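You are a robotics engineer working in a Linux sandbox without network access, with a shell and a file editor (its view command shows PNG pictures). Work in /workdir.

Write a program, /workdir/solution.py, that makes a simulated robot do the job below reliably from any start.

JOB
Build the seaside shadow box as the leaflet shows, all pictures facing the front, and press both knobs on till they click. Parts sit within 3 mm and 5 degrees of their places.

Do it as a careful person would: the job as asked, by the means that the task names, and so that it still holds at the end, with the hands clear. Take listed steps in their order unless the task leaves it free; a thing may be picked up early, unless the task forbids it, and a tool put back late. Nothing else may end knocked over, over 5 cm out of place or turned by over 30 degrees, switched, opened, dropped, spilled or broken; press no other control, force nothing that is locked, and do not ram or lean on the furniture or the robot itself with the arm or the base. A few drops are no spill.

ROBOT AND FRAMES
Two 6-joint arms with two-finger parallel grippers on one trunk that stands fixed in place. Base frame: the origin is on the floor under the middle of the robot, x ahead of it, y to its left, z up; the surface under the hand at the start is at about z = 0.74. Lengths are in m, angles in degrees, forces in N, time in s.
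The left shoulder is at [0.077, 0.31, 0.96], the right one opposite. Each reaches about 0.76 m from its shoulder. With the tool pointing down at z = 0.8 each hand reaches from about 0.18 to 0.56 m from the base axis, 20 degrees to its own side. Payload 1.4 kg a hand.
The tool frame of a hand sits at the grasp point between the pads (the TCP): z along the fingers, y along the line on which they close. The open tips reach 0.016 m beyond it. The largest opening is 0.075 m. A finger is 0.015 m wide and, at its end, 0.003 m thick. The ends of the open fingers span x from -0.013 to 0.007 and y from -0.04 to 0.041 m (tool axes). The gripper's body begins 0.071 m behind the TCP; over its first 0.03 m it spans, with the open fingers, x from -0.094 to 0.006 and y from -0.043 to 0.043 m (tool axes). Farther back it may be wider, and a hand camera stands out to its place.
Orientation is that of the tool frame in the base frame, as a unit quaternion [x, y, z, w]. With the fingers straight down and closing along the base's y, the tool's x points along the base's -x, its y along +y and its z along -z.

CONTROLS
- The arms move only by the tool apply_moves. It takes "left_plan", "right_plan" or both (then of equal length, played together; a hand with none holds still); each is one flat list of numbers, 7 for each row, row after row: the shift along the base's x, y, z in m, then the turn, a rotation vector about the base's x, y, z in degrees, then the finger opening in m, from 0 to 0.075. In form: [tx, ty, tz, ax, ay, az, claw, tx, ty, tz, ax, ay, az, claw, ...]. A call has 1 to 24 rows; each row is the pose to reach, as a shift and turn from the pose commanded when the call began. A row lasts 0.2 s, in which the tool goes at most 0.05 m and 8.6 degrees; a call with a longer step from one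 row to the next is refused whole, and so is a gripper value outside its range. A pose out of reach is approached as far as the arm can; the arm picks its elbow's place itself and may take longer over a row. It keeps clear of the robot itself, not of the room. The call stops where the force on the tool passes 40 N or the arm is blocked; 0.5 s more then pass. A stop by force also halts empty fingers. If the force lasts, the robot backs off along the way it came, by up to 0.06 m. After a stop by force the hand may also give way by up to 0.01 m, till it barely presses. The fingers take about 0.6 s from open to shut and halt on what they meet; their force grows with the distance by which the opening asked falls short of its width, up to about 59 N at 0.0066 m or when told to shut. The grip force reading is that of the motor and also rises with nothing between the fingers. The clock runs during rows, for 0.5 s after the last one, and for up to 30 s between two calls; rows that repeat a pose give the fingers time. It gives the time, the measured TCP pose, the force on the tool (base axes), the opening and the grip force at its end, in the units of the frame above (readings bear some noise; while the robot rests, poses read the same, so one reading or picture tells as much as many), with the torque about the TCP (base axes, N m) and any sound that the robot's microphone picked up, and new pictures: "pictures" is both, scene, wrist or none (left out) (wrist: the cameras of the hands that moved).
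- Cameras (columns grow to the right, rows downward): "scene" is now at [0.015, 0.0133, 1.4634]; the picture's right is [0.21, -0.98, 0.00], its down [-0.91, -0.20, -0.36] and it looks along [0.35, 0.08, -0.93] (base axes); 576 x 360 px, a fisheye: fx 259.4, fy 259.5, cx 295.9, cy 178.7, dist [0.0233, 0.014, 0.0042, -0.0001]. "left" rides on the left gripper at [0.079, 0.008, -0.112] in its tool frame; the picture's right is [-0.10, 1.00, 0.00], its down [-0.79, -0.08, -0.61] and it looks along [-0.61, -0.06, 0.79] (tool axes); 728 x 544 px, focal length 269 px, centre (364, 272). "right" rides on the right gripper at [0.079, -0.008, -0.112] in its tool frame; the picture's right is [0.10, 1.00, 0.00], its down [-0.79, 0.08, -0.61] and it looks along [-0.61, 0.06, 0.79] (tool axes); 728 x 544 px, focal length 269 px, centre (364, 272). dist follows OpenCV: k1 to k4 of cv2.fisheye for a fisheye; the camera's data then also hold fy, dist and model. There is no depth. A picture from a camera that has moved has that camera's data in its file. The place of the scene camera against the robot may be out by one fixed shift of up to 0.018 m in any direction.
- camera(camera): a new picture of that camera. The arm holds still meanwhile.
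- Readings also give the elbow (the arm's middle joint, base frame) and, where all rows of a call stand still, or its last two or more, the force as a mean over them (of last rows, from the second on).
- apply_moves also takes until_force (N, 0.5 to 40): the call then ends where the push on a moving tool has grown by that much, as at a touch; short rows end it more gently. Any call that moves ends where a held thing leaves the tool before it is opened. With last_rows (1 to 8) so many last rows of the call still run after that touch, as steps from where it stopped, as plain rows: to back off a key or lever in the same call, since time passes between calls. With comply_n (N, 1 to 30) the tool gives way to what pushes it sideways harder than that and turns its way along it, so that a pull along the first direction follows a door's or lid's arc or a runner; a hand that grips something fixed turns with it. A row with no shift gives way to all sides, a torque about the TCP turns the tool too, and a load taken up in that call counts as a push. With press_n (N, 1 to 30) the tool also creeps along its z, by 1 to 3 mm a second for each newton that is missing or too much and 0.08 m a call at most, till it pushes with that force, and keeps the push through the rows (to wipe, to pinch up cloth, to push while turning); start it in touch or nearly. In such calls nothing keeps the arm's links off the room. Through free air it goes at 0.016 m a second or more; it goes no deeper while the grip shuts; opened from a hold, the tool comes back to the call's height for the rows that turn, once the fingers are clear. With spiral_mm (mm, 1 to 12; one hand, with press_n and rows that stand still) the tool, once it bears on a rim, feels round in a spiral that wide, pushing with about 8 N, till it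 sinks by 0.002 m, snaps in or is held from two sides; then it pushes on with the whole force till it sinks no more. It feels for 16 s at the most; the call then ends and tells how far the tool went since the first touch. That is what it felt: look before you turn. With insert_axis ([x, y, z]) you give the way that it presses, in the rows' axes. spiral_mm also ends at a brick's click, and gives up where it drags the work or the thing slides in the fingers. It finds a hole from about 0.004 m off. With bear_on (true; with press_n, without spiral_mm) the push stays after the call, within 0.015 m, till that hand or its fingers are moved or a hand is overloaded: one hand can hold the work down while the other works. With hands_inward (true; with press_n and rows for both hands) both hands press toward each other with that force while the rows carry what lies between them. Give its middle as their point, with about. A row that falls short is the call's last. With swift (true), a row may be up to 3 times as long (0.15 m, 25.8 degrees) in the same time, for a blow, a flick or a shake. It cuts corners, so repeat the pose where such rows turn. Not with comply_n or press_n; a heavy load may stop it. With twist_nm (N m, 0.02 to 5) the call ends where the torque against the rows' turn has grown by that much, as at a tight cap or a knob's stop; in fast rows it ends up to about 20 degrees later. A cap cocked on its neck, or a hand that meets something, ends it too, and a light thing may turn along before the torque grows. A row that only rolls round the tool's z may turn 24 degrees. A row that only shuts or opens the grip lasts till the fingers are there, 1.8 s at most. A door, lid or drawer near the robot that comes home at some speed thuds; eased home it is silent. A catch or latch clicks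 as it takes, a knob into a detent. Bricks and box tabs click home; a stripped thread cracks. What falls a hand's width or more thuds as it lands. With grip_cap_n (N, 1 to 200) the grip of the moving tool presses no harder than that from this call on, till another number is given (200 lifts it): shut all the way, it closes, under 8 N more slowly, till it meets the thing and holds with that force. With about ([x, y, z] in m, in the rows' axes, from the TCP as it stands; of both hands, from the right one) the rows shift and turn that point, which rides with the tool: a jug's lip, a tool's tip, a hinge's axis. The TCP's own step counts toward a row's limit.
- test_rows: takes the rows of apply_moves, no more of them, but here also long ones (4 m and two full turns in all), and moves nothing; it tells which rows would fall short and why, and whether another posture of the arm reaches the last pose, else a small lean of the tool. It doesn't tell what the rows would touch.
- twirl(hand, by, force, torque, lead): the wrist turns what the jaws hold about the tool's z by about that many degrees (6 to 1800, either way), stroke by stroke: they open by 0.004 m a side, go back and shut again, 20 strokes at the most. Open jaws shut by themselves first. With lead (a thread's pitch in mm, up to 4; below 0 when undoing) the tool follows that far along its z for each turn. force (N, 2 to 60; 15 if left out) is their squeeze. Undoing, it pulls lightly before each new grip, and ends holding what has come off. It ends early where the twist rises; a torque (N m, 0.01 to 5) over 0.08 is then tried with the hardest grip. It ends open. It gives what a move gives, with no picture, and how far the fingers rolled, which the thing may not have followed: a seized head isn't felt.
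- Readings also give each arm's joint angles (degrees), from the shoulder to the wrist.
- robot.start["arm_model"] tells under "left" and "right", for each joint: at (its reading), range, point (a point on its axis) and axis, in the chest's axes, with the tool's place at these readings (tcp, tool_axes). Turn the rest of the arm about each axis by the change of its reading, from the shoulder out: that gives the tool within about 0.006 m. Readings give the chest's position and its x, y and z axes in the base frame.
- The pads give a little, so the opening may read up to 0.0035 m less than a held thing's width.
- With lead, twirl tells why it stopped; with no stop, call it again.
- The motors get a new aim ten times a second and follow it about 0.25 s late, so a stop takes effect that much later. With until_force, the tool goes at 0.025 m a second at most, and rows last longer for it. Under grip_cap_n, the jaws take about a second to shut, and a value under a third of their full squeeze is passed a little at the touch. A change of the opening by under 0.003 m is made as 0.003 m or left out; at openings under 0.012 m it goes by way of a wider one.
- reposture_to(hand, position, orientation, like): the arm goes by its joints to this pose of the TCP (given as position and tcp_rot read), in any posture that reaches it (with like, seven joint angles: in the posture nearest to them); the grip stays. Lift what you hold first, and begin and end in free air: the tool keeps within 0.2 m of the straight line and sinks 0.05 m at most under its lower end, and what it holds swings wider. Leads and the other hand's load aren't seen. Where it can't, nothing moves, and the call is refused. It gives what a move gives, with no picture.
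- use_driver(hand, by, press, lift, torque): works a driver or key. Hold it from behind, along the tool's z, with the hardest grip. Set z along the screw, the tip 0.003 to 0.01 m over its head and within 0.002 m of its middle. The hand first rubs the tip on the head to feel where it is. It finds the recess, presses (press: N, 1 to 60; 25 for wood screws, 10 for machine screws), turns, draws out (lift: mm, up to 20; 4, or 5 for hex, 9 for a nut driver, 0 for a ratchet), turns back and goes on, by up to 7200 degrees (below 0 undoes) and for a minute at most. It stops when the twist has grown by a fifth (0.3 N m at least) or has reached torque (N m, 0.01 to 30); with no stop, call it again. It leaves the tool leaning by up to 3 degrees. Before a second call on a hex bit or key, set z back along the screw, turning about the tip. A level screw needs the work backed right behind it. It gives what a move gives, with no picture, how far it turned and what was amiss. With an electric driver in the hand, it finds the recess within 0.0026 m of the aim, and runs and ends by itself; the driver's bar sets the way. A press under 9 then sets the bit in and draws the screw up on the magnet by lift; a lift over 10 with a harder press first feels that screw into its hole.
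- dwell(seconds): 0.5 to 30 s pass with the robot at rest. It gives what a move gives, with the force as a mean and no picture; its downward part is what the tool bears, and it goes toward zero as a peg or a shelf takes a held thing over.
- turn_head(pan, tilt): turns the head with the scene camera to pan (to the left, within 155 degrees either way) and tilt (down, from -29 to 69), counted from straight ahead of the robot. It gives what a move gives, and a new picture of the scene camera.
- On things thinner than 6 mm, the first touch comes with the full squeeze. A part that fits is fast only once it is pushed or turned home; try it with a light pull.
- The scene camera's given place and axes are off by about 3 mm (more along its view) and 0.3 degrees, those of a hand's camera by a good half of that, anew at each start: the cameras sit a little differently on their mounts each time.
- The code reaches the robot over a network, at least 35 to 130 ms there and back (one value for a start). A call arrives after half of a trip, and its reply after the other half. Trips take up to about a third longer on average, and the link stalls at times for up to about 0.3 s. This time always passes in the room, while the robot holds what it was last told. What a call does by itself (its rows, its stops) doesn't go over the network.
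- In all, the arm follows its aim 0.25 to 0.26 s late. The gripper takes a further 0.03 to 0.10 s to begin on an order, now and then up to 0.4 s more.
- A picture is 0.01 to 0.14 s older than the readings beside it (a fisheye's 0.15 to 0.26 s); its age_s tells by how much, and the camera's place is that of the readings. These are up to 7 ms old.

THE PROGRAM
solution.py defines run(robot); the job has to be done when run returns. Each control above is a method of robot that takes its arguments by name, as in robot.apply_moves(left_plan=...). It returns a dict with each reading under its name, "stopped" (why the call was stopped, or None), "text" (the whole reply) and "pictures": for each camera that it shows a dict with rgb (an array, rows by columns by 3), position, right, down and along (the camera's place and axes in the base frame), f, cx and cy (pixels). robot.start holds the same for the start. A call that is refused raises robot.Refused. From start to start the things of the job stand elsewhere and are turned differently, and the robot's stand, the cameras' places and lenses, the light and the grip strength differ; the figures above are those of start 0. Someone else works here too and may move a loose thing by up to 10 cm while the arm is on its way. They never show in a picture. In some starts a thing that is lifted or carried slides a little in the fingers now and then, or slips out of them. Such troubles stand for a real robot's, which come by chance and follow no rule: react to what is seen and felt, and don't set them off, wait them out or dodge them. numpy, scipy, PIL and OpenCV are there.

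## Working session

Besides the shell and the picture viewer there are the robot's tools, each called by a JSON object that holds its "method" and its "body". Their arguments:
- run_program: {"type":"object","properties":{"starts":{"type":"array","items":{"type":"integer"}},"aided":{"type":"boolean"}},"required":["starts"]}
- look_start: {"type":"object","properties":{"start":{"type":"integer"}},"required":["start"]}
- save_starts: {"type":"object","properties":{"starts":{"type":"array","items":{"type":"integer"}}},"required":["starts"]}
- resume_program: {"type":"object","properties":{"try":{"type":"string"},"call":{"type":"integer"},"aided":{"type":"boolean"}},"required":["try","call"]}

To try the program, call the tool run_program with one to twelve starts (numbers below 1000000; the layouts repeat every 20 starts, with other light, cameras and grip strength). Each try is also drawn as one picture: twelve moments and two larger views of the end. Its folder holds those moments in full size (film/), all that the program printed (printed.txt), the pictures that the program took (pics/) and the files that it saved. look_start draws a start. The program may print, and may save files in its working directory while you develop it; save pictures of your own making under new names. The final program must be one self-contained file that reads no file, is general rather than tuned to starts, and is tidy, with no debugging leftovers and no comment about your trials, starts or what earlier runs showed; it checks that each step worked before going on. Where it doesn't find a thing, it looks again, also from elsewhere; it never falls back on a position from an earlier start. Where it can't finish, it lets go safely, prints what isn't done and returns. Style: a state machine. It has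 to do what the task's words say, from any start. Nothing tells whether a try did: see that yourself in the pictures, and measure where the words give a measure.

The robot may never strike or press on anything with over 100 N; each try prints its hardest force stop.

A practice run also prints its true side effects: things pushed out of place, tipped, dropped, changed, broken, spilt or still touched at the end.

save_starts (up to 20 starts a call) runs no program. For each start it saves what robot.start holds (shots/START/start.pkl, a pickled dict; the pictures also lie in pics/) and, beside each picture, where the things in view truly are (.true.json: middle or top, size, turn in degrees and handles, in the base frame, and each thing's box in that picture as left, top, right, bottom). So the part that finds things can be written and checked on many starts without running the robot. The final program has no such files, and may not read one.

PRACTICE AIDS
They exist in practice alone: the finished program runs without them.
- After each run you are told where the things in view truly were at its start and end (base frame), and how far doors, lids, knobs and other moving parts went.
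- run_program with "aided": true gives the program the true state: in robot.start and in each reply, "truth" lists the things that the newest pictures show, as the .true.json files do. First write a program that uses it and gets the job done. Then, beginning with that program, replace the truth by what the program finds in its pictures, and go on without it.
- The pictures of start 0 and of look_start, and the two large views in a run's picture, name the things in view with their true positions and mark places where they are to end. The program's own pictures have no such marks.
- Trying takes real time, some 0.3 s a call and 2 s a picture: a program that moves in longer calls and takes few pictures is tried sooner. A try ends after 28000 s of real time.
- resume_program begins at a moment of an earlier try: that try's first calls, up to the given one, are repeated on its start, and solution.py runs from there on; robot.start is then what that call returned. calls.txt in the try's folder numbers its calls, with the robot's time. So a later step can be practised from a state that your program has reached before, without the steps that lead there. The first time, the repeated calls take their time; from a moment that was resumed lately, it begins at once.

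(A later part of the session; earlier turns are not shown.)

```bash
cd /workdir && cat src/50_belief.py src/55_view.py
```

```text
# ---------------------------------------------------------------------------
# The belief: where everything is, and how surely (one Kalman filter)
# ---------------------------------------------------------------------------
def sigmas(mm, degrees):
    """Standard deviations of a step, from shifts in mm and turns in degrees (one for all, or one per axis)."""
    return np.r_[np.broadcast_to(mm, 3) * MM, np.radians(np.broadcast_to(degrees, 3))]


def flat(mm, degrees):
    """Standard deviations for a thing that stands on a level surface."""
    return sigmas((mm, mm, 0.1), (0.03, 0.03, degrees))


class Thing:
    """Anything with a pose against a parent (None for the base frame)."""

    def __init__(self, name, mesh, parent, local):
        self.name, self.mesh, self.parent, self.local = name, mesh, parent, local
        self.slopes, self.span = np.eye(6), None

    def pose(self):
        return self.local if self.parent is None else self.parent.pose() @ self.local

    def item(self):
        return self.mesh, self.pose()

    def advance(self, step):
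        self.local = self.local @ nudge(step)

    def rides_on(self, other):
        return self is other or (self.parent is not None and self.parent.rides_on(other))


class Joints(Thing):
    """The tool's pose as the motors read it, corrected by an offset for each joint."""

    def __init__(self, chain, shoulder):
        super().__init__("joints", None, shoulder, np.eye(4))
        self.chain, self.offsets = chain, np.zeros(6)
        self.reading, self.angles, self.places = chain.tool, chain.rest, None

    def advance(self, step):
        self.offsets = self.offsets + np.degrees(step)
        self.local, self.places, self.slopes = self.chain.forward(self.angles + self.offsets)

    def read(self, reading):
        self.reading, self.angles = reading, self.chain.solve(reading)[0]
        self.advance(np.zeros(6))


class Belief:
    """The things, and the joint covariance of a small step of each against its parent."""

    def __init__(self):
        self.things, self.spread = [], np.zeros((0, 0))

    def add(self, thing, sigma):
        size = len(self.spread)
        thing.span, self.spread = slice(size, size + 6), np.pad(self.spread, (0, 6))
        self.things.append(thing)
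        self.loosen(thing, sigma)
        return thing

    def loosen(self, thing, sigma, about=np.eye(4)):
        """The thing may have moved by so much, about a frame given in its own."""
        root = adjoint(about) * sigma
        self.spread[thing.span, thing.span] += root @ root.T

    def fade(self, thing, share, sigma):
        """Keeps only a share of what is known of the thing's step."""
        self.spread[thing.span] *= share
        self.spread[:, thing.span] *= share
        self.loosen(thing, sigma * np.sqrt(1 - share ** 2))

    def put(self, thing, parent, local, sigma):
        thing.parent, thing.local = parent, local
        self.fade(thing, 0, sigma)

    def slopes(self, thing):
        """The thing's step, in its own frame, for a unit of each unknown."""
        result, back, link = np.zeros((6, len(self.spread))), inverse(thing.pose()), thing
        while link is not None:
            result[:, link.span] = adjoint(back @ link.pose()) @ link.slopes
            link = link.parent
        return result

    def slopes_from(self, viewer, thing):
        """The thing's step against a viewer, in the viewer's frame."""
        return adjoint(inverse(viewer.pose()) @ thing.pose()) @ self.slopes(thing) - self.slopes(viewer)

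    def attach(self, thing, parent):
        """From now on the thing rides on another parent."""
        before, place = self.slopes(thing), thing.pose()
        thing.parent, thing.local = parent, place if parent is None else inverse(parent.pose()) @ place
        change = np.eye(len(self.spread))
        change[thing.span] += before - self.slopes(thing)
        self.spread = change @ self.spread @ change.T

    def gain(self, rows, noise):
        return self.spread @ rows.T @ np.linalg.inv(rows @ self.spread @ rows.T + np.diag(np.square(noise)))

    def tell(self, rows, surprise, noise):
        """Takes in a measurement: rows times the unknowns are surprise, give or take noise."""
        gain = self.gain(rows, noise)
        self.advance(gain @ surprise)
        self.spread = self.spread - gain @ rows @ self.spread

    def steer(self, thing, local, about, axes, sigma):
        """The thing is now at a new pose against its parent, as far as some axes of a frame in it go."""
        rows = np.zeros((6, len(self.spread)))
        rows[:, thing.span] = adjoint(inverse(about))
        self.tell(rows[axes], step_of(inverse(thing.local @ about) @ local @ about)[axes], sigma[axes])

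    def advance(self, step):
        for thing in self.things:
            thing.advance(step[thing.span])

    def state(self):
        return self.spread.copy(), [dict(vars(thing)) for thing in self.things]

    def restore(self, state):
        self.spread = state[0].copy()
        for thing, values in zip(self.things, state[1]):
            vars(thing).update(values)


# ---------------------------------------------------------------------------
# Seeing: fitting the belief to one picture, and searching it for a thing
# ---------------------------------------------------------------------------
class Match:
    """How well a thing's edges lay on a picture: the number of points, and the share that agreed."""

    def __init__(self, agreement=()):
        self.count = len(agreement)
        self.share = float(np.mean(agreement)) if self.count else 0.0
        self.seen = self.count >= 10 and self.share >= 0.4
        self.clear = self.seen and self.share >= 0.55
        self.missing = self.count >= 20 and not self.seen


class View:
    """One picture, the camera that took it, and a function that lists the items that may hide parts of it."""

    def __init__(self, belief, picture, camera, screens=list):
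        self.belief, self.picture, self.camera, self.screens, self.fields = belief, picture, camera, screens, {}

    def corners(self, thing):
        """Some of the thing's corners that lie in the picture, in the camera's frame."""
        lens, corners = self.picture.lens, thing.mesh.packed().corners
        points = apply(inverse(self.camera.pose()) @ thing.pose(), corners[::1 + len(corners) // 60])
        pixels = lens.project(points)
        return points[(points[:, 2] > 0.03) & (pixels >= 0).all(1) & (pixels < (lens.width, lens.height)).all(1)]

    def doubt(self, thing):
        """How many pixels the thing may be off in the picture (one standard deviation)."""
        points, moves = self.corners(thing), self.belief.slopes_from(self.camera, thing)
        if not len(points):
            return 0.0
        spread = moves @ self.belief.spread @ moves.T
        rows = [pixel_slopes(points, axis, self.picture.lens.f) for axis in np.eye(2)]
        return np.sqrt(max(((slopes @ spread) * slopes).sum(1).mean() for slopes in rows))

    def field(self, shrink):
        """The directions of the picture's edges, save where something screens it."""
        if shrink not in self.fields:
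            lens, real = self.picture.level(shrink)
            hidden = (render(self.screens(), self.camera.pose(), lens, 1)[1] >= 0).astype(np.uint8)
            self.fields[shrink] = direction_field(real) * (cv2.dilate(hidden, disc_kernel(2)) == 0)[..., None]
        return self.fields[shrink]

    def slide(self, things, move, reach, shrink):
        """Draws the things, after a move, and slides the drawing over the picture by up to reach pixels.

        Gives the best score, the shift in pixels, and the middle of the things' edges in the
        camera's frame; or None if they are not in view.
        """
        lens, camera = self.picture.level(shrink)[0], self.camera.pose()
        items = [(thing.mesh, move @ thing.pose()) for thing in things]
        window = window_round(items, camera, lens, 3)
        if window is None:
            return None
        crop = lens.cropped(*window)
        colour, owner, nearness = render(items, camera, crop)
        own = (owner >= 0).astype(np.uint8)
        template = direction_field(features(colour)) * cv2.dilate(own, disc_kernel(1))[..., None]
        weight = (template ** 2).sum(2)
        v, u = np.nonzero((weight > 0.3) & (own > 0))
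        if len(u) < 8:
            return None
        r, (x0, y0, x1, y1) = int(np.ceil(reach / shrink)), window
        area = np.pad(self.field(shrink), ((r, r), (r, r), (0, 0)))[y0:y1 + 2 * r, x0:x1 + 2 * r]
        scores = sum(cv2.matchTemplate(area[..., k:k + 3].copy(), template[..., k:k + 3].copy(), cv2.TM_CCORR)
                     for k in (0, 3))
        _, best, _, place = cv2.minMaxLoc(scores / weight.sum())
        middle = crop.rays([[u.mean(), v.mean()]])[0] / nearness[v, u].mean()
        return best, (np.array(place) - r) * float(shrink), middle

    def span(self, thing, place):
        """The thing's size in the picture, in pixels, if it were at a pose."""
        size = np.ptp(thing.mesh.packed().corners, axis=0).max()
        return size * self.picture.lens.f / gap(place, self.camera.pose())[0]

    def rough_step(self, things, axis):
        """A first step that lays the things roughly on the picture, by a turn about an axis and a shift."""
        lens, camera, place = self.picture.lens, self.camera.pose(), things[0].pose()
        moves = self.belief.slopes_from(self.camera, things[0])
        turning = axis @ camera[:3, :3] @ moves[3:]
        count = int(np.degrees(np.sqrt(turning @ self.belief.spread @ turning)))
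        reach, shrink = min(3 * self.doubt(things[0]), 90), 2 if self.span(things[0], place) > 180 else 1
        best, step = -np.inf, np.zeros(len(turning))
        for angle in np.radians(2.5) * np.arange(-count, count + 1):
            spin = pose(place[:3, 3], rotation(axis * angle)) @ shift(*-place[:3, 3])
            found = self.slide(things, spin, reach, shrink)
            if found and found[0] > best:
                best, pixels, middle = found
                before = apply(inverse(spin @ camera) @ camera, middle)
                rows = np.vstack([pixel_slopes(before, np.eye(2), lens.f) @ moves, turning])
                surprise = np.r_[(lens.project(middle) - lens.project(before))[0] + pixels, angle]
                step = self.belief.gain(rows, (0.7, 0.7, np.radians(0.7))) @ surprise
        return step

    def study(self, things, others=(), doubt=None, axis=None):
        """Fits the belief to the things' edges, the first thing being the main one. Gives each thing's Match.

        doubt is how many pixels that thing may be off, and axis the one about which it may be turned the most.
        """
        belief, matches = self.belief, {thing: Match() for thing in things}
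        things = [thing for thing in things if len(self.corners(thing))]
        if not things:
            return matches
        before, prior = belief.state(), np.linalg.inv(belief.spread)
        step, information = np.zeros(len(prior)), 0
        if doubt is None:
            doubt = self.doubt(things[0])
            if doubt > 3.5:
                step = self.rough_step(things, self.camera.pose()[:3, 2] if axis is None else axis)
        levels = [(2, 4), (1, 3), (1, 2)]
        if self.span(things[0], things[0].pose()) < 120:
            levels = [(1, 4), (1, 3), (1, 2)]
        elif doubt > 2.5:
            levels = [(4, 4), (2, 4), (2, 3), (1, 3), (1, 2)]
        for shrink, reach in levels:
            belief.restore(before)
            belief.advance(step)
            camera = self.camera.pose()
            edges = Edges(self.picture, camera, [thing.item() for thing in things],
                          [thing.item() for thing in others], self.screens(), shrink, reach)
            if not edges.count:
                continue
            maps = np.array([belief.slopes_from(self.camera, thing) for thing in things])
            blurs = [self.blur(inverse(camera) @ thing.pose()) for thing in things]
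            result = edges.solve(maps, blurs, prior, step, [True] * len(things))
            if (shrink, reach) == levels[-1]:
                matches.update({thing: Match(result[2][edges.item == k]) for k, thing in enumerate(things)})
                result = edges.solve(maps, blurs, prior, step, [matches[thing].seen for thing in things])
                information = result[1]
            step = result[0]
        belief.restore(before)
        if any(match.seen for match in matches.values()):
            belief.advance(step)
            belief.spread = np.linalg.inv(prior + information)
        return matches

    def blur(self, place):
        """The spread of a thing's pose that one picture leaves, for faults of the lens and of the model."""
        root = adjoint(place) * sigmas(0.1 + 0.25 * np.linalg.norm(place[:3, 3]) / self.picture.lens.f / MM, 0.08)
        return root @ root.T

    def on_level(self, pixels, z):
        """Where the rays through the pixels meet a height."""
        camera = self.camera.pose()
        rays = self.picture.lens.rays(pixels) @ camera[:3, :3].T
        return camera[:3, 3] + rays * ((z - camera[2, 3]) / np.minimum(rays[:, 2], -0.05))[:, None]

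    def slid(self, things, guess, distance, shrink):
        """The best match of the things when the first is slid over its level from a guess: score and pose."""
        camera, lens = self.camera.pose(), self.picture.lens
        reach = min(distance * lens.f / gap(guess, camera)[0], 120)
        found = self.slide(things, guess @ inverse(things[0].pose()), reach, shrink)
        if not found:
            return -1.0, guess
        middle = apply(camera, found[2])
        return found[0], shift(*self.on_level(lens.project(found[2]) + found[1], middle[2])[0] - middle) @ guess

    def search(self, things, guesses, distance, sigma, others=(), keep=4):
        """Seeks the first thing, with those riding on it, within a distance of the guessed poses.

        If it is found the belief takes it in. Gives its Match.
        """
        belief, thing = self.belief, things[0]
        span = self.span(thing, guesses[0]) if guesses else 0
        shrink = 4 if span > 200 else 2 if span > 50 else 1
        ranked = sorted((self.slid(things, guess, distance, shrink) for guess in guesses), key=lambda pair: -pair[0])
        ranked = sorted((self.slid(things, guess, 0.02, max(shrink // 2, 1)) for _, guess in ranked[:3 * keep]),
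                        key=lambda pair: -pair[0])
        before, tried = belief.state(), []
        best = 0, Match(), before
        for _, guess in ranked:
            if len(tried) < keep and all(np.greater(gap(guess, other), (0.01, 8)).any() for other in tried):
                tried.append(guess)
                belief.restore(before)
                belief.put(thing, None, guess, sigma)
                matches = self.study(things, others, doubt=3 if shrink > 2 else 0)
                merit = np.average([match.share for match in matches.values()],
                                   weights=[match.count + 1e-9 for match in matches.values()])
                if matches[thing].seen and merit > best[0]:
                    best = merit, matches[thing], belief.state()
        belief.restore(best[2])
        return best[1]

    def red_spots(self, z, diameter):
        """The places, on a level, of red patches of about that size."""
        rgb = cv2.GaussianBlur(self.picture.rgb, (0, 0), 0.7).astype(np.float32)
        red = (rgb[..., 0] > 1.75 * rgb[..., 1] + 8) & (rgb[..., 0] > 1.6 * rgb[..., 2] + 8)
        count, _, stats, middles = cv2.connectedComponentsWithStats(red.astype(np.uint8))
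        if count < 2:
            return []
        places, camera = self.on_level(middles[1:], z), self.camera.pose()
        across = diameter * self.picture.lens.f / ((places - camera[:3, 3]) @ camera[:3, 2])
        fill = stats[1:, cv2.CC_STAT_AREA] / across ** 2
        return list(places[(fill > 0.2) & (fill < 2.6)])
```

```bash
cd /workdir && cat src/60_arm.py src/65_kit.py
```

```text
# ---------------------------------------------------------------------------
# Moving an arm
# ---------------------------------------------------------------------------
class Trouble(Exception):
    """A step did not work out."""


class Obstacles:
    """The bounding boxes of some (mesh, pose) items."""
    FAR = 0.04

    def __init__(self, items):
        solids = [(inverse(T @ middle), half) for mesh, T in items for middle, half in mesh.solids]
        self.frames = np.array([frame for frame, _ in solids]).reshape(-1, 4, 4)
        self.halves = np.array([half for _, half in solids]).reshape(-1, 3)

    def distances(self, points, chosen=slice(None)):
        frames = self.frames[chosen]
        beyond = np.abs(points @ frames[:, :3, :3].transpose(0, 2, 1) + frames[:, None, :3, 3]) - self.halves[chosen, None]
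        return np.linalg.norm(np.maximum(beyond, 0), axis=2) + np.minimum(beyond.max(2), 0)

    def clearance(self, T, probes):
        """The least gap, up to FAR, between the boxes and balls (x, y, z, radius) given in the frame T."""
        points = apply(T, probes[:, :3])
        low, high = points.min(0), points.max(0)
        frames = self.frames
        middles = -(frames[:, None, :3, 3] @ frames[:, :3, :3])[:, 0]
        extents = (self.halves[:, None] @ np.abs(frames[:, :3, :3]))[:, 0] + self.FAR + probes[:, 3].max()
        near = ((middles + extents > low) & (middles - extents < high)).all(1)
        return min((self.distances(points, near) - probes[:, 3]).min(initial=self.FAR), self.FAR)


class Arm:
    """One arm. All poses that it is given are true ones, as the belief has them."""
    OFFSETS = np.radians([0.5, 0.6, 0.6, 3, 2.5, 3.5])
    SLACK = sigmas(1.2, 0.35)
    FRICTION = np.array([0.13, 0.5, 0.2, 0.15, 0.24, 0.18])
    SCATTER, LEAST_STEP = np.radians([0.1, 0.14, 0.18, 0.16, 0.12, 0.13]), 0.06
    STIFFNESS = np.radians([80, 80, 80, 11, 10, 10])

    def __init__(self, robot, belief, side):
        self.robot, self.belief, self.side, self.chain = robot, belief, side, Chain(robot.start, side)
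        self.outward = 1 if side == "left" else -1
        self.shoulder = belief.add(Thing("shoulder", None, None, np.eye(4)), sigmas(25, 0.05))
        self.joints = belief.add(Joints(self.chain, self.shoulder), self.OFFSETS)
        self.tool = belief.add(Thing("hand", None, self.joints, np.eye(4)), self.SLACK)
        # Whatever the joints' offsets, the position reads about right on the table ahead of the shoulder.
        self.joints.read(shift(0.38, 0.31 * self.outward, 0.8) @ DOWN)
        belief.tell(belief.slopes(self.joints)[:3], np.zeros(3), np.full(3, 2.5 * MM))
        self.clicks = 0
        self.note(robot.start)
        self.mount = inverse(self.joints.reading) @ camera_pose(robot.start["pictures"][side])
        self.lens = hand_picture(robot.start["pictures"][side]).lens
        self.camera = belief.add(Thing("camera", None, self.tool, self.mount), sigmas(1.5, 0.2))
        self.command, self.opening = self.joints.reading, self.width
        self.friction, self.sag = self.FRICTION, np.zeros(6)

    def pose(self):
        return self.tool.pose()

    def items(self):
        return hand_items(self.pose(), self.width)

    def fingers(self):
        return Mesh().add(FINGER, shift(y=self.width / 2)).add(FINGER, MIRROR @ shift(y=self.width / 2))

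    def links(self):
        """The forearm and the wrist, as rough bars."""
        bars, places = [], apply(self.shoulder.local, self.joints.places)
        for a, b in zip(places[1:5], places[2:6]):
            length = np.linalg.norm(b - a)
            axis = np.cross((0, 0, 1), b - a)
            lean = rotation(axis / (np.linalg.norm(axis) + 1e-9) * np.arccos((b - a)[2] / length))
            bars.append((Mesh().block((-42, 42), (-42, 42), (-30, length / MM + 30), CHARCOAL), pose(a, lean)))
        return bars

    def balls(self, angles):
        """Balls (x, y, z, radius) that outline the arm from the elbow on, at these joint readings."""
        places = apply(self.shoulder.local, self.chain.forward(angles + self.joints.offsets)[1])
        spine, hand = np.vstack([np.linspace(places[2], places[3], 7), places[4:]]), hand_probes(self.opening)[::3]
        return np.vstack([np.c_[spine, np.full(len(spine), 0.05)], np.c_[apply(self.place(angles), hand[:, :3]), hand[:, 3]]])

    def holds(self, thickness):
        return self.opening == 0 and thickness - 3.6 * MM < self.width < thickness + 1.5 * MM

    def note(self, reply):
        """Takes in the readings of a reply. What was known of the arm's give fades as it moves."""
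        side = self.side
        reading = pose(reply[side + "_position"], Rotation.from_quat(reply[side + "_tcp_rot"]).as_matrix())
        distance, angle = gap(reading, self.joints.reading)
        travel = distance / 0.25 + angle / 60
        share = np.exp(-travel)
        self.tool.local = nudge(share * step_of(self.tool.local))
        self.belief.fade(self.tool, share, self.SLACK)
        self.belief.loosen(self.joints, self.OFFSETS * 0.03 * np.sqrt(travel))
        self.joints.read(reading)
        self.width = reply[side + "_width"]
        self.clicks += any(sound in reply["text"] for sound in ("snap", "click"))

    def solve(self, poses):
        """Joint readings at which the tool truly has these poses, and the degrees to spare."""
        return self.chain.solve(inverse(self.shoulder.local) @ poses @ inverse(self.tool.local), self.joints.offsets)

    def place(self, angles):
        """The tool's true pose at these joint readings."""
        return self.shoulder.local @ self.chain.forward(angles + self.joints.offsets)[0] @ self.tool.local

    def send(self, commands, opening=None, rest=1, pace=0.03, **options):
        """Plays commanded poses, with rows put between them as needed, and holds the last one for some rows."""
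        self.opening = self.opening if opening is None else opening
        rows = []
        for a, b in zip([self.command, *commands], commands):
            count = max(1, int(np.ceil(max(np.divide(gap(a, b), (pace, 6))))))
            rows += [blend(a, b, (k + 1) / count) for k in range(count)]
        rows += [rows[-1] if rows else self.command] * rest
        for first in range(0, len(rows), 22):
            chunk, origin = rows[first:first + 22], self.command
            plan = [[*(T[:3, 3] - origin[:3, 3]), *np.degrees(rotation_vector(T[:3, :3] @ origin[:3, :3].T)), self.opening]
                    for T in chunk]
            reply = self.robot.apply_moves(**{self.side + "_plan": np.ravel(plan).tolist()}, **options)
            self.note(reply)
            self.command = chunk[-1]
            if reply["stopped"] or "out of reach" in reply["text"]:
                self.command = self.joints.reading
                raise Trouble(f"the {self.side} arm was stopped: {reply['stopped'] or 'out of reach'}")

    def drive(self, path, free=True, **options):
        """Goes through joint readings, commanding each joint ahead by as much as its friction holds it back.

        A joint that is to stay is commanded to the middle of its friction band. In free air, the
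        error that remains tells how wide the bands are and where they lie.
        """
        reached, ways, commands = self.joints.angles, np.zeros(6), []
        for angles in path:
            moving = np.abs(angles - reached) > self.LEAST_STEP
            ways = np.where(moving, np.sign(angles - reached), ways)
            reached = np.where(moving, angles, reached)
            aim = np.clip(reached + self.sag + ways * self.friction, *(self.chain.limits + (0.5, -0.5)).T)
            commands.append(self.chain.forward(aim)[0])
        self.send(commands, **options)
        if free:
            short = np.clip(reached - self.joints.angles, -0.4, 0.4) * np.abs(ways)
            self.sag = np.clip(self.sag + 0.3 * short, -0.8, 0.8)
            self.friction = np.clip(self.friction + 0.1 * short * ways, 0.5 * self.FRICTION, 2 * self.FRICTION)

    def glide(self, poses, pace=0.01, **options):
        """Goes straight from pose to pose."""
        path = []
        for a, b in zip([self.pose(), *poses], poses):
            count = max(1, int(np.ceil(max(np.divide(gap(a, b), (pace, 4))))))
            path += [blend(a, b, (k + 1) / count) for k in range(count)]
        self.drive(self.solve(path)[0], **options)

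    def rise(self, height, **options):
        self.glide([shift(z=height) @ self.pose()], **options)

    def error(self, goal, point):
        """The step that would bring a point of the tool to the goal, and that point's step for a radian of each joint.

        Both are given in level axes: along the fingers' faces, across them, and up.
        """
        here, along = self.pose(), np.cross(goal[:3, 1], (0, 0, 1))
        along /= np.linalg.norm(along)
        axes = np.array([along, np.cross((0, 0, 1), along), (0, 0, 1)])
        step = np.r_[axes @ (apply(goal, point) - apply(here, point)), axes @ rotation_vector(goal[:3, :3] @ here[:3, :3].T)]
        return step, adjoint(inverse(pose(apply(here, point), axes.T)) @ self.joints.pose()) @ self.joints.slopes

    def step_to(self, goal, point, tolerance, **options):
        """One small move toward the goal. As each joint that moves adds some scatter, only the useful ones do."""
        step, slopes = self.error(goal, point)
        step, slopes, best = step / tolerance, slopes / tolerance[:, None], (np.inf, None)
        for used in list(itertools.product((0, 1), repeat=6))[1:]:
            change = np.linalg.lstsq(slopes * used, step, rcond=None)[0]
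            change *= np.degrees(np.abs(change)) > self.LEAST_STEP
            scatter = (slopes * self.SCATTER * (change != 0)) ** 2
            cost = ((step - slopes @ change) ** 2).sum() + 0.5 * scatter.sum() + 1e3 * (not change.any())
            best = min(best, (cost, np.degrees(change)), key=lambda option: option[0])
        self.drive([self.joints.angles + best[1]], **options)

    def settle(self, goal, point, tolerance, tries=8):
        """Corrects the arm until a point of the tool is within a tolerance of where it would be at the goal."""
        for _ in range(tries):
            if (np.abs(self.error(goal, point)[0]) < tolerance).all():
                return
            self.step_to(goal, point, tolerance)

    def push(self, goal, point, newtons, sway=0.0):
        """Presses a point of the tool straight down, by deflecting the soft joints from where they would be at a goal.

        With sway, a level force meanwhile winds outward to that many newtons, which works a caught part loose.
        """
        turns = np.linspace(0, 2, 15)[:15 * (sway > 0)]
        winding = sway * (0.4 + 0.3 * turns) * np.exp(2j * np.pi * turns)
        angles, commands = self.solve(goal)[0], []
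        for level in (0, 0, *winding, 0):
            force = self.pose()[:3, :3].T @ (level.real, level.imag, -newtons)
            lead = self.joints.slopes.T @ np.r_[force, np.cross(point, force)] / self.STIFFNESS
            commands.append(self.chain.forward(angles + self.sag + lead + np.clip(lead, -self.friction, self.friction))[0])
        self.send(commands, rest=2, pace=0.015 if sway else 0.008)

    def relax(self):
        """Stops pushing: the joints are commanded to where they are."""
        self.drive([self.joints.angles], free=False, pace=0.008)

    def jaws(self, opening, **options):
        self.send([], opening, rest=4, **options)

    def route(self, goal, obstacles, probes, room=0.022):
        """Joint readings along a clear way to the goal, or None. The way may rise and draw in at either end."""
        def corners(end):
            inward = (self.chain.points[0] - end[:3, 3]) * (1, 1, 0)
            inward /= np.linalg.norm(inward)
            needed, found = min(obstacles.clearance(end, probes) - 1.5 * MM, room), []
            for lift, pull in itertools.product((0, 0.03, 0.06, 0.1, 0.15), (0, 0.04, 0.09)):
                shares = np.linspace(0, 1, 2 + int((lift + pull) / 0.015))
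                path = self.solve([shift(*inward * pull * share ** 2 + (0, 0, lift * share)) @ end for share in shares])[0]
                path = np.clip(path, *(self.chain.limits + (1, -1)).T)
                gaps = [obstacles.clearance(self.place(angles), probes) for angles in path]
                if min(gaps) >= needed:
                    found.append((lift + 1.3 * pull + 10 * max(room - gaps[-1], 0), list(path), gaps[-1] - 1.5 * MM))
            return found

        def crossing(a, b, gaps):
            ends = self.place(a), self.place(b)
            distance, angle = gap(*ends)
            path = np.linspace(a, b, 2 + int(max(distance / 0.02, angle / 5, np.abs(b - a).max() / 5)))
            for T in map(self.place, path):
                if obstacles.clearance(T, probes) < min(room, *(near + 0.1 * gap(T, end)[0] for near, end in zip(gaps, ends))):
                    return None
            return list(path)

        pairs = itertools.product(corners(self.pose()), corners(goal))
        for (_, first, near), (_, last, far) in sorted(pairs, key=lambda pair: pair[0][0] + pair[1][0]):
            middle = crossing(first[-1], last[-1], (near, far))
            if middle:
                return first[1:] + middle + last[::-1]
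        return None


# ---------------------------------------------------------------------------
# The things of the job, and the ways to hold them
# ---------------------------------------------------------------------------
PINCH = np.array([1.4 * MM, 0, FINGER_TIP])


def at(x, y, z=0.0, yaw=0.0):
    """A level pose, given in mm and degrees."""
    return shift(x * MM, y * MM, z * MM) @ turn("z", yaw)


def grips_at(place, offsets=(0,), leans=(0,), yaws=(0, 180)):
    """Tool poses that pinch across a place's y with the fingertips, each with how awkward it is."""
    return [(place @ at(offset, 0, 0, yaw) @ turn("y", lean) @ DOWN @ shift(*-PINCH), 0.09 * abs(lean) + 0.1 * abs(offset))
            for offset in offsets for lean in leans for yaw in yaws]


class Part(Thing):
    """A thing to be built in.

    seat is its pose in the box, and turns are the yaws under which it looks the same. entry is how far
    above the seat it meets its socket, grooves or pins, and depth how deep it stands in its holder.
    """

    def __init__(self, name, mesh, side, grips, thickness, seat, entry, depth=0.0, turns=(0,)):
        super().__init__(name, mesh, None, np.eye(4))
        self.side, self.seat, self.turns = side, seat, [turn("z", yaw) for yaw in turns]
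        self.thickness, self.entry, self.depth = thickness * MM, entry * MM, depth * MM
        self.height, self.sole = mesh.packed().corners[:, 2].max(), mesh.corners[mesh.corners[:, 2] < 0.1 * MM]
        self.skin = np.pad(mesh.skin(), ((0, 0), (0, 1)))
        self.fit = sigmas((0.5, 0.5, 1.5), (1.0, 0.7, min(np.degrees(MM / np.ptp(self.skin[:, 0])), 2)))
        body, own = hand_probes(0), Obstacles([(mesh, np.eye(4))])
        self.grips = [(grip, cost) for grip, cost in grips if own.clearance(grip, body[body[:, 3] > 0]) > 0.012]
        self.board = self.holder = None


IN_SLOT = sigmas((0.25, 0.2, 0.15), (1.0, 0.15, 0.3))
LOOSE = sigmas((10, 10, 6), (5, 5, 8))


class Kit:
    """Everything on the table. The parts are listed in the leaflet's order."""

    def __init__(self, belief):
        self.belief, self.parts = belief, []
        self.box, self.leaflet = self.add("box", box_mesh()), self.add("leaflet", leaflet_mesh())
        leans = (0, 15, -15, 30, -30, 45, -45)
        slots = [(holder, length, 9.5) for _, length, holder, _, _, _ in CUTOUTS.values()]
        slots += [(holder, 100, HOLDER_DEPTH) for holder in SIDE_HOLDERS]
        long_slots = [(holder, 152, HOLDER_DEPTH) for holder in (SKY_HOLDER, PANE_HOLDER)]
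        self.boards = {"left": self.add("cutout board", board_mesh(slots)),
                       "right": self.add("panel board", board_mesh(long_slots, RAILS))}

        for name, (mesh, _, holder, socket, height, reach) in CUTOUTS.items():
            grips = grips_at(at(0, 0, height), np.unique((-reach, 0, reach)), leans[:5])
            self.stand(Part(name, mesh, "left", grips, 4, at(*socket, FLOOR_TOP), SOCKET_DEPTH, 9.5), holder)
        grooves, grips = POST_TOP - FLOOR_TOP, grips_at(at(0, 0, 66), (0, 15, -15), leans, (0,))
        for name, x, holder in zip(("left side panel", "right side panel"), (-82.4, 82.4), SIDE_HOLDERS):
            seat = at(x, 0, FLOOR_TOP, 90)
            self.stand(Part(name, side_mesh(), "left", grips, 4, seat, grooves, HOLDER_DEPTH, (0, 180)), holder)
        grips = grips_at(at(0, 0, 67), (0, 15, -15), leans)
        for name, mesh, y, holder in (("sky", sky_mesh(), 56.4, SKY_HOLDER), ("pane", pane_mesh(), -56.4, PANE_HOLDER)):
            self.stand(Part(name, mesh, "right", grips, 4, at(0, y, FLOOR_TOP), grooves, HOLDER_DEPTH), holder)
        self.lid = Part("top frame", lid_mesh(), "right", grips_at(at(0, 0, 11), (0, 12, -12), leans[:5], (0,)), 14,
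                        at(0, 0, POST_TOP), PIN_TOP - POST_TOP, turns=(0, 180))
        lid_top = POST_TOP + LID_THICKNESS
        self.knobs = [Part(name, knob_mesh(), "right", grips_at(at(0, 0, 3.5), (0,), leans[:3], (0,)), 18,
                           at(*pin, lid_top), PIN_TOP - lid_top, turns=range(0, 360, 30))
                      for name, pin in zip(("front knob", "back knob"), PINS)]
        self.parts += [belief.add(part, LOOSE) for part in (self.lid, *self.knobs)]
        self.unknown = [*self.boards.values(), self.box, self.leaflet, self.lid, *self.knobs]

        posts = [at(80 * x, 54 * y, POST_TOP - 16, yaw) for x, y in rectangle(-1, 1, -1, 1) for yaw in (0, 90)]
        self.handles = {self.box: [(post, 16 * MM) for post in posts],
                        self.boards["left"]: [(at(*holder, BOARD_TOP + 3), 10.7 * MM) for holder, _, _ in slots],
                        self.boards["right"]: [(at(x, y, BOARD_TOP + 3, 90), 8 * MM) for x in RAILS for y in (-35, -85)]}

    def add(self, name, mesh):
        return self.belief.add(Thing(name, mesh, None, np.eye(4)), LOOSE)

    def stand(self, part, holder):
        part.board, part.holder = self.boards[part.side], at(*holder, BOARD_TOP)
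        part.parent, part.local = part.board, part.holder
        self.parts.append(self.belief.add(part, IN_SLOT))

    def with_riders(self, thing):
        return [thing] + [part for part in self.parts if part is not thing and part.rides_on(thing)]

    def things(self):
        """The things whose places are known."""
        return [thing for thing in (self.box, *self.boards.values(), self.leaflet, *self.parts)
                if not any(thing.rides_on(other) for other in self.unknown)]

    def level(self, place):
        """The height of the surface, board or table, at a place."""
        for board in self.boards.values():
            if self.lies_on(board, place):
                return TABLE_Z + BOARD_TOP * MM
        return TABLE_Z

    def lies_on(self, board, place):
        return board not in self.unknown and np.abs(apply(inverse(board.pose()), place)[:2]).max() < 0.14

    def loose(self):
        """The parts that lie about by themselves."""
        return [part for part in self.parts if part.parent is None]

    def seek(self, view, thing, middle, distance):
        """Searches a picture for a thing within a distance of a place. Tells whether it was found."""
        things, upright = self.with_riders(thing), turn("z", -90)
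        others = [other for other in self.things() if other not in things]
        if thing in self.knobs:
            spots = [spot for spot in view.red_spots(TABLE_Z + 0.018, 0.018)
                     if np.hypot(*(spot - middle)[:2]) < distance and not self.crowded(spot, others)]
            guesses, reach, sigma = [shift(*spot[:2], self.level(spot)) for spot in spots], 0.005, flat(4, 0.1)
        else:
            if thing is self.lid:
                yaws, z, sigma = range(0, 180, 12), TABLE_Z + 0.012, LOOSE
            else:
                yaws, z, sigma = range(0, 360, 12) if thing is self.box else range(-15, 16, 5), TABLE_Z, flat(10, 8)
            spots = np.arange(-int(distance / 0.18), int(distance / 0.18) + 1) * 0.2
            guesses = [shift(middle[0], middle[1] + y, z) @ turn("z", yaw) @ upright for yaw in yaws for y in spots]
            reach = min(distance, 0.17)
        found = view.search(things, guesses, reach, sigma, others).seen
        if found and thing in self.unknown:
            self.unknown.remove(thing)
        return found

    def seek_unknown(self, view):
        """Searches a picture for the things whose places are unknown: the boards first, the rest from where they lie."""
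        left, right = self.boards.values()
        for board, y in ((left, 0.25), (right, -0.33)):
            if board in self.unknown:
                self.seek(view, board, np.array([0.41, y, TABLE_Z]), 0.2)
        if left not in self.unknown and right not in self.unknown:
            middle, tray = (left.pose()[:3, 3] + right.pose()[:3, 3]) / 2, right.pose()[:3, 3]
            places = {self.box: (middle, 0.2), self.leaflet: (middle + (0.2, 0, 0), 0.17), self.lid: (tray, 0.2)}
            for thing, (place, distance) in {**places, **dict.fromkeys(self.knobs, (tray, 0.3))}.items():
                if thing in self.unknown:
                    self.seek(view, thing, place, distance)

    def crowded(self, spot, others):
        """Whether a red patch there belongs to another knob or to a cutout."""
        return any(np.hypot(*(spot - thing.pose()[:3, 3])[:2]) < (0.012 if thing in self.knobs else 0.05)
                   for thing in others if thing in self.knobs or thing.name in CUTOUTS)
```

```bash
cd /workdir && cat src/70_plan.py
```

```text
# ---------------------------------------------------------------------------
# Planning: grips, where the box should stand, and how to drag it there
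# ---------------------------------------------------------------------------
ROBOT_AND_TABLE = (Mesh().block((100, 1200), (-900, 900), (640, TABLE_Z / MM), TABLE_COLOUR)
                   .block((-100, 155), (-490, 490), (700, 865), CHARCOAL).block((-60, 50), (-50, 50), (860, 1500), CHARCOAL)
                   .block((0, 120), (240, 360), (860, 1020), CHARCOAL).block((0, 120), (-360, -240), (860, 1020), CHARCOAL))
NEIGHBOURS = Mesh().block((190, 500), (-140, 200), (0, 110), WHITE)
PICK_GAP, RELEASE_GAP, BRUSH = 18 * MM, 8.5 * MM, 3 * MM


def strain(clearance, spare, least=2.0):
    """The cost of a pose with so much clearance and so many degrees to spare; infinite if they are too few."""
    feasible = (np.asarray(clearance) > 1.5 * MM) & (spare > least)
    return np.where(feasible, 0.012 / np.maximum(clearance, MM) + 20 / np.maximum(spare, 1), np.inf)


def level_poses(x, y, yaw):
    """Poses on the table for arrays of places and headings."""
    x, y, yaw = np.broadcast_arrays(x, y, yaw)
    poses = np.zeros(x.shape + (4, 4))
    poses[..., :3, :3] = spins(np.array([0, 0, 1.0]), np.radians(yaw))
    poses[..., 3] = np.stack([x, y, np.full(x.shape, TABLE_Z), np.ones(x.shape)], -1)
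    return poses


def levelled(T):
    return level_poses(T[0, 3], T[1, 3], heading(T))


def with_load(part, held):
    """Probes of the hand and of a part that it holds at a pose."""
    return np.vstack([hand_probes(part.thickness), np.c_[apply(held, part.skin[:, :3]), part.skin[:, 3]]])


def way_in(part, tool, obstacles, held):
    """The clearance on the way down to a tool pose that seats a part, and the height at which that way starts."""
    probes, hand = with_load(part, held), hand_probes(part.thickness + RELEASE_GAP)
    height = part.entry + 0.014
    while height < 0.14 and obstacles.clearance(shift(z=height) @ tool, probes) < 0.014:
        height += 0.007
    return min(obstacles.clearance(shift(z=z) @ tool, hand) for z in np.arange(0, height, 0.02)), height


def apart(first, second):
    """The least gap between two sets of balls."""
    return (np.linalg.norm(first[:, None, :3] - second[:, :3], axis=2) - first[:, 3:] - second[:, 3]).min()


def camera_ring():
    """Poses all round the origin from which a hand's camera sees it clear of the fingers, and how awkward each is."""
    inward = pose(matrix=np.array([[0, 0, -1], [-1, 0, 0], [0, 1, 0.0]]))
    places = [turn("z", azimuth) @ turn("y", -elevation) @ shift(x=distance) @ inward for azimuth in range(0, 360, 15)
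              for elevation in (25, 35, 45, 55, 65, 77) for distance in (0.22, 0.27, 0.32, 0.39)]
    aims = list(itertools.product((0, 30, -30, 60, -60), (0, 27, -27)))
    turned = [turn("z", roll) @ turn("y", pan) @ turn("x", -13 if pan else -19) for roll, pan in aims]
    return (np.array(places)[:, None] @ turned).reshape(-1, 4, 4), np.tile(np.abs(aims) @ (1 / 150, 1 / 60), len(places))


RING, RING_COSTS = camera_ring()


class Floor:
    """How far each place on the table is from the things that stand on it."""
    CELL, CORNER = 0.004, np.array([0.0, -0.9])

    def __init__(self, items, front):
        free = np.ones((450, 250), np.uint8)
        for mesh, T in items:
            corners = (apply(T, mesh.packed().corners)[:, :2] - self.CORNER) / self.CELL
            cv2.fillConvexPoly(free, cv2.convexHull(np.rint(corners).astype(np.int32)), 0)
        free[:, :int(front / self.CELL)] = 0
        inside = cv2.distanceTransform(1 - free, cv2.DIST_L2, 5)
        self.field = (cv2.distanceTransform(free, cv2.DIST_L2, 5) - inside) * self.CELL

    def clearance(self, thing, poses):
        """The gap round the thing's footprint at each pose."""
        low, high = thing.mesh.packed().corners.min(0), thing.mesh.corners.max(0)
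        ring = np.array(rectangle(low[0], high[0], low[1], high[1]))
        outline = np.vstack([np.linspace(a, b, 10, endpoint=False) for a, b in zip(ring, np.roll(ring, 1, 0))])
        points = outline @ np.swapaxes(poses[..., :2, :2], -1, -2) + poses[..., None, :2, 3]
        cells = np.clip(np.rint((points - self.CORNER) / self.CELL).astype(int), 0, (249, 449))
        return self.field[cells[..., 1], cells[..., 0]].min(-1)


class Planner:
    """Chooses poses that are within reach and clear of the room."""

    def __init__(self, kit, arms):
        self.kit, self.arms, self.seatings, self.homes = kit, arms, {}, {}

    def obstacles(self, arm=None, without=()):
        """What a hand has to keep clear of; with an arm given, the other arm too."""
        items = [thing.item() for thing in self.kit.things() if thing not in without] + [(ROBOT_AND_TABLE, np.eye(4))]
        if self.homes:
            items.append((NEIGHBOURS, self.homes[self.kit.boards["right"]]))
        for other in self.arms.values():
            if arm is not None and other is not arm:
                items += other.items() + other.links()
        return Obstacles(items)

    def floor(self, mover):
        riders = self.kit.with_riders(mover)
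        front = np.mean([apply(home, (0, -0.14, 0))[0] for home in self.homes.values()]) - 0.02
        return Floor([thing.item() for thing in self.kit.things() if thing not in riders], front * (mover is self.kit.box))

    def pick_options(self, part, move=np.eye(4), least=2.0):
        """For each grip, the cost of taking the part (moved, if a move is given), the grip to use, and the lift."""
        arm, obstacles, options = self.arms[part.side], self.obstacles(without=[part]), []
        if part.parent is arm.tool:
            return [(0.0, inverse(part.local), 0.0)]
        hand, usable = hand_probes(part.thickness + PICK_GAP), {option[0] for option in self.seating(part)}
        for number, (grip, awkward) in enumerate(part.grips):
            lift = max(part.height - apply(grip, PINCH)[2], part.depth) + 0.016
            best = np.inf, grip, lift
            for turned in part.turns * (number in usable):
                tools = [shift(z=z) @ part.pose() @ turned @ grip for z in (0, lift / 2, lift)]
                spare = arm.solve(move @ tools)[1].min()
                if spare > least:
                    cost = awkward + strain(min(obstacles.clearance(tool, hand) for tool in tools), spare)
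                    best = min(best, (cost, turned @ grip, lift), key=lambda option: option[0])
            options.append(best)
        return options

    def seating(self, part):
        """For each grip and turn of the part: its number, the tool's poses in the box (down and up), and the clearance.

        A part in the hand has just the one grip, which may brush what is round it.
        """
        held = part.parent is self.arms[part.side].tool
        if held or part not in self.seatings:
            earlier = self.kit.parts[:self.kit.parts.index(part)]
            obstacles = Obstacles([(self.kit.box.mesh, np.eye(4))] + [(other.mesh, other.seat) for other in earlier])
            grips, options = [inverse(part.local)] if held else [grip for grip, _ in part.grips], []
            for (number, grip), turned in itertools.product(enumerate(grips), part.turns):
                tool = part.seat @ turned @ grip
                clearance, height = way_in(part, tool, obstacles, inverse(grip))
                if clearance + BRUSH * held > 1.5 * MM:
                    options.append((number, np.array([tool, shift(z=height) @ tool]), clearance + BRUSH * held))
            if held:
                return options
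            self.seatings[part] = options
        return self.seatings[part]

    def build_costs(self, part, picks, boxes, least):
        """The cost of building the part in, for each grip (rows) and each pose of the box (columns)."""
        costs = np.full((len(picks), len(boxes)), np.inf)
        options = sorted(self.seating(part), key=lambda option: picks[option[0]] + 0.012 / option[2])
        for number, tools, clearance in options[:24]:
            if np.isfinite(picks[number]):
                spare = self.arms[part.side].solve(boxes[:, None] @ tools)[1].min(1)
                costs[number] = np.minimum(costs[number], picks[number] + strain(clearance, spare, least))
        return costs

    def seat_option(self, part, held, brush=0.0):
        """The cost, the seat in the box and the height to start from, for a part held at a pose in the hand."""
        arm, obstacles, best = self.arms[part.side], self.obstacles(without=[part]), (np.inf, part.seat, 0)
        for turned in part.turns:
            tool = self.kit.box.pose() @ part.seat @ turned @ inverse(held)
            if arm.solve(tool)[1] > 1:
                clearance, height = way_in(part, tool, obstacles, held)
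                cost = strain(clearance + brush, arm.solve([tool, shift(z=height) @ tool])[1].min(), 1)
                best = min(best, (cost, part.seat @ turned, height), key=lambda option: option[0])
        return best

    def grip_for(self, part, options):
        """The best (grip, lift) with which the part can be both taken and built in as things stand, or None."""
        costs = self.build_costs(part, [option[0] for option in options], self.kit.box.pose()[None], 3)[:, 0]
        for number in np.argsort(costs)[:6]:
            _, grip, lift = options[number]
            if np.isfinite(costs[number]) and np.isfinite(self.seat_option(part, inverse(grip))[0]):
                return grip, lift
        return None

    def box_goal(self, parts, first_picks):
        """A pose of the box at which as many as can be of the next parts go in with ease, or None."""
        box, here = self.kit.box, self.kit.box.pose()
        grid = np.meshgrid(np.arange(0.24, 0.58, 0.02), np.arange(-0.3, 0.31, 0.02), np.arange(-180, 180, 15))
        boxes = level_poses(*(values.ravel() for values in grid))
        room = self.floor(box).clearance(box, boxes)
        behind = Floor([self.kit.leaflet.item()], 0).clearance(box, boxes)
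        yaws = np.abs(wrap(grid[2].ravel() - heading(here)))
        total = 0.06 / np.clip(room, MM, 0.05) + yaws / 60 + 8 * np.linalg.norm(boxes[:, :3, 3] - here[:3, 3], axis=1)
        alive, served = np.flatnonzero((room > 0.016) & (behind > 0.035)), 0
        for part in parts:
            picks = first_picks if not served else [option[0] for option in self.pick_options(part)]
            if np.isinf(min(picks)):
                picks = [3 * awkward for _, awkward in part.grips]
            for least in (6,) if served else (6, 4.5, 3.5):
                costs = self.build_costs(part, picks, boxes[alive], least).min(0)
                if np.isfinite(costs).any():
                    break
            else:
                break
            total[alive] += 0.4 * costs
            alive, served = alive[np.isfinite(costs)], served + 1
        return boxes[alive[total[alive].argmin()]] if served else None

    def board_goal(self, board, parts):
        """The pose, nearest to the present one, at which the parts on a board are in easy reach."""
        for pull in np.arange(0.02, 0.101, 0.01):
            goal = board.pose() @ shift(y=-pull)
            move = goal @ inverse(board.pose())
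            if all(np.isfinite(min(option[0] for option in self.pick_options(part, move, 7))) for part in parts):
                break
        return goal

    def track(self, thing, goal):
        """Level poses along which the thing slides to a goal with room around it."""
        start, floor = thing.pose(), self.floor(thing)
        a, b, arc = start[:2, 3], goal[:2, 3], wrap(heading(goal) - heading(start))
        offsets = np.stack(np.meshgrid(*[np.arange(-0.12, 0.121, 0.02)] * 2), -1).reshape(-1, 2)
        vias, shares, best = (a + b) / 2 + offsets, np.linspace(0, 3, 37), (np.inf, None)
        ends = floor.clearance(thing, np.array([start, goal]))
        needed = np.minimum(0.025, np.minimum(ends[0] + 0.015 * shares, ends[1] + 0.015 * shares[::-1]) - 0.004)
        pull = np.interp(shares, range(4), (0, 1, 1, 0))[:, None]
        places = np.where(shares[:, None] < 1.5, a, b) * (1 - pull) + vias[:, None] * pull
        for first, second in ((0.5, 0.5), (0.25, 0.75), (0, 1), (0, 0.5), (0.5, 1), (0, 0), (1, 1)):
            yaws = heading(start) + arc * np.interp(shares, range(4), (0, first, second, 1))
            poses = level_poses(places[..., 0], places[..., 1], yaws)
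            costs = (np.linalg.norm(vias - a, axis=1) + np.linalg.norm(vias - b, axis=1) + 0.1 * np.hypot(*offsets.T)
                     + 20 * np.maximum(needed - floor.clearance(thing, poses), 0).max(1))
            best = min(best, (costs.min(), poses[costs.argmin()]), key=lambda option: option[0])
        return best[1]

    def haul(self, thing, track):
        """How to drag a thing along as much of a track as can be: arm, grip, thickness, and number of poses."""
        free = [arm for arm in self.arms.values() if arm.opening > 0]
        riders = self.kit.with_riders(thing)
        holds = [(place, thickness, None, 0) for place, thickness in self.kit.handles[thing]]
        holds += [(part.local @ at(x, 0, 70), part.thickness, part, 4) for part in riders[1:]
                  if part.depth == HOLDER_DEPTH * MM for x in (0, 22, -22)]
        if self.kit.lid in riders and thing is self.kit.box:
            holds.append((self.kit.lid.local @ at(0, 0, 15), self.kit.lid.thickness, self.kit.lid, 8))
        room, best = self.obstacles(without=riders), (np.inf, None)
        for place, thickness, rider, extra in holds:
            own, hand = Obstacles([other.item() for other in riders if other is not rider]), hand_probes(thickness + PICK_GAP)
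            for (grip, awkward), arm in itertools.product(grips_at(place, leans=(0, 20, -20)), free):
                angles, spare = arm.solve(track @ grip)
                spare = np.minimum.accumulate(np.minimum(spare, arm.solve(shift(z=0.035) @ track @ grip)[1]))
                smooth = np.cumprod(np.abs(np.diff(angles, axis=0, prepend=angles[:1])).max(1) < 60) > 0
                count = int(((spare > 3) & smooth).sum())
                if count > 3 and 2 * (len(track) - count) < best[0]:
                    clearance = min([own.clearance(shift(z=z) @ thing.pose() @ grip, hand) for z in (0, 0.02)]
                                    + [room.clearance(T @ grip, hand) - 0.004 for T in track[:count:4]])
                    cost = 2 * (len(track) - count) + extra + awkward + strain(clearance, spare[count - 1])
                    best = min(best, (cost, (arm, grip, thickness, count)), key=lambda option: option[0])
        return best[1]

    def viewpoints(self, arm, point, costs, company):
        """Tool poses, the best first, from which a hand's camera sees a point and its arm keeps off some balls.

        costs tells how much each place of the camera's ring is disliked.
        """
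        tools = shift(*point) @ RING @ inverse(arm.camera.local)
        angles, spare = arm.solve(tools)
        costs = np.where(spare > 6, costs + RING_COSTS + 4 / np.maximum(spare, 6), np.inf)
        obstacles, hand, used = self.obstacles(), hand_probes(arm.opening), set()
        for k in np.argsort(costs)[:np.isfinite(costs).sum()]:
            place = tuple(RING[k, :3, 3].round(3))
            if place not in used and obstacles.clearance(tools[k], hand) > 0.035:
                if apart(arm.balls(angles[k]), company) > 0.06:
                    used.add(place)
                    yield tools[k]

    def overlooks(self, arm, thing):
        """Tool poses from which a hand's camera looks down on a thing."""
        distances = np.linalg.norm(RING[:, :3, 3], axis=1)
        costs = np.abs(distances - 0.32) / 0.05 + np.abs(RING[:, 2, 3] / distances - 0.9) / 0.12
        other = next(other for other in self.arms.values() if other is not arm)
        return self.viewpoints(arm, thing.pose()[:3, 3] + (0, 0, 0.03), costs, other.balls(other.joints.angles))

    def lookouts(self, arm, holder, part, seated):
        """Tool poses, the best first, from which a free hand's camera sees the face of a plate in the other hand.

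        It is to be seen where it is, and also with the holder's tool at the pose that seats it.
        """
        tools = holder.pose(), seated
        company = np.vstack([holder.balls(angles) for angles in holder.solve(tools)[0]])
        scenery = [thing.item() for thing in self.kit.things() if thing is not part] + holder.links()
        point = np.mean([apply(tool @ part.local, (0, 0, part.height / 2)) for tool in tools], 0)
        places = RING[:, :3, 3]
        facing = -places @ part.pose()[:3, 1] / (places ** 2).sum(1)
        costs = -2 * np.maximum(facing, -0.8 * facing) - 4 * np.minimum(arm.outward * places[:, 1], 0.05)

        def merit(tool):
            camera, areas = tool @ arm.camera.local, []
            for held in tools:
                items = [(part.mesh, held @ part.local), *hand_items(held, holder.width), *hand_items(tool, arm.width)]
                areas.append((render(items + scenery, camera, arm.lens.scaled(0.4), 1)[1] == 0).sum())
            return (areas[0] + 0.5 * areas[1]) * (1 if (camera[:3, 3] - point) @ part.pose()[:3, 1] < 0 else 0.7)

        found = [(merit(tool), tool) for tool in itertools.islice(self.viewpoints(arm, point, costs, company), 8)]
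        if apart(arm.balls(arm.joints.angles), company) > 0.05:
            found.append((1.4 * merit(arm.pose()), arm.pose()))
        return [tool for merit, tool in sorted(found, key=lambda pair: -pair[0]) if merit > 0]
```

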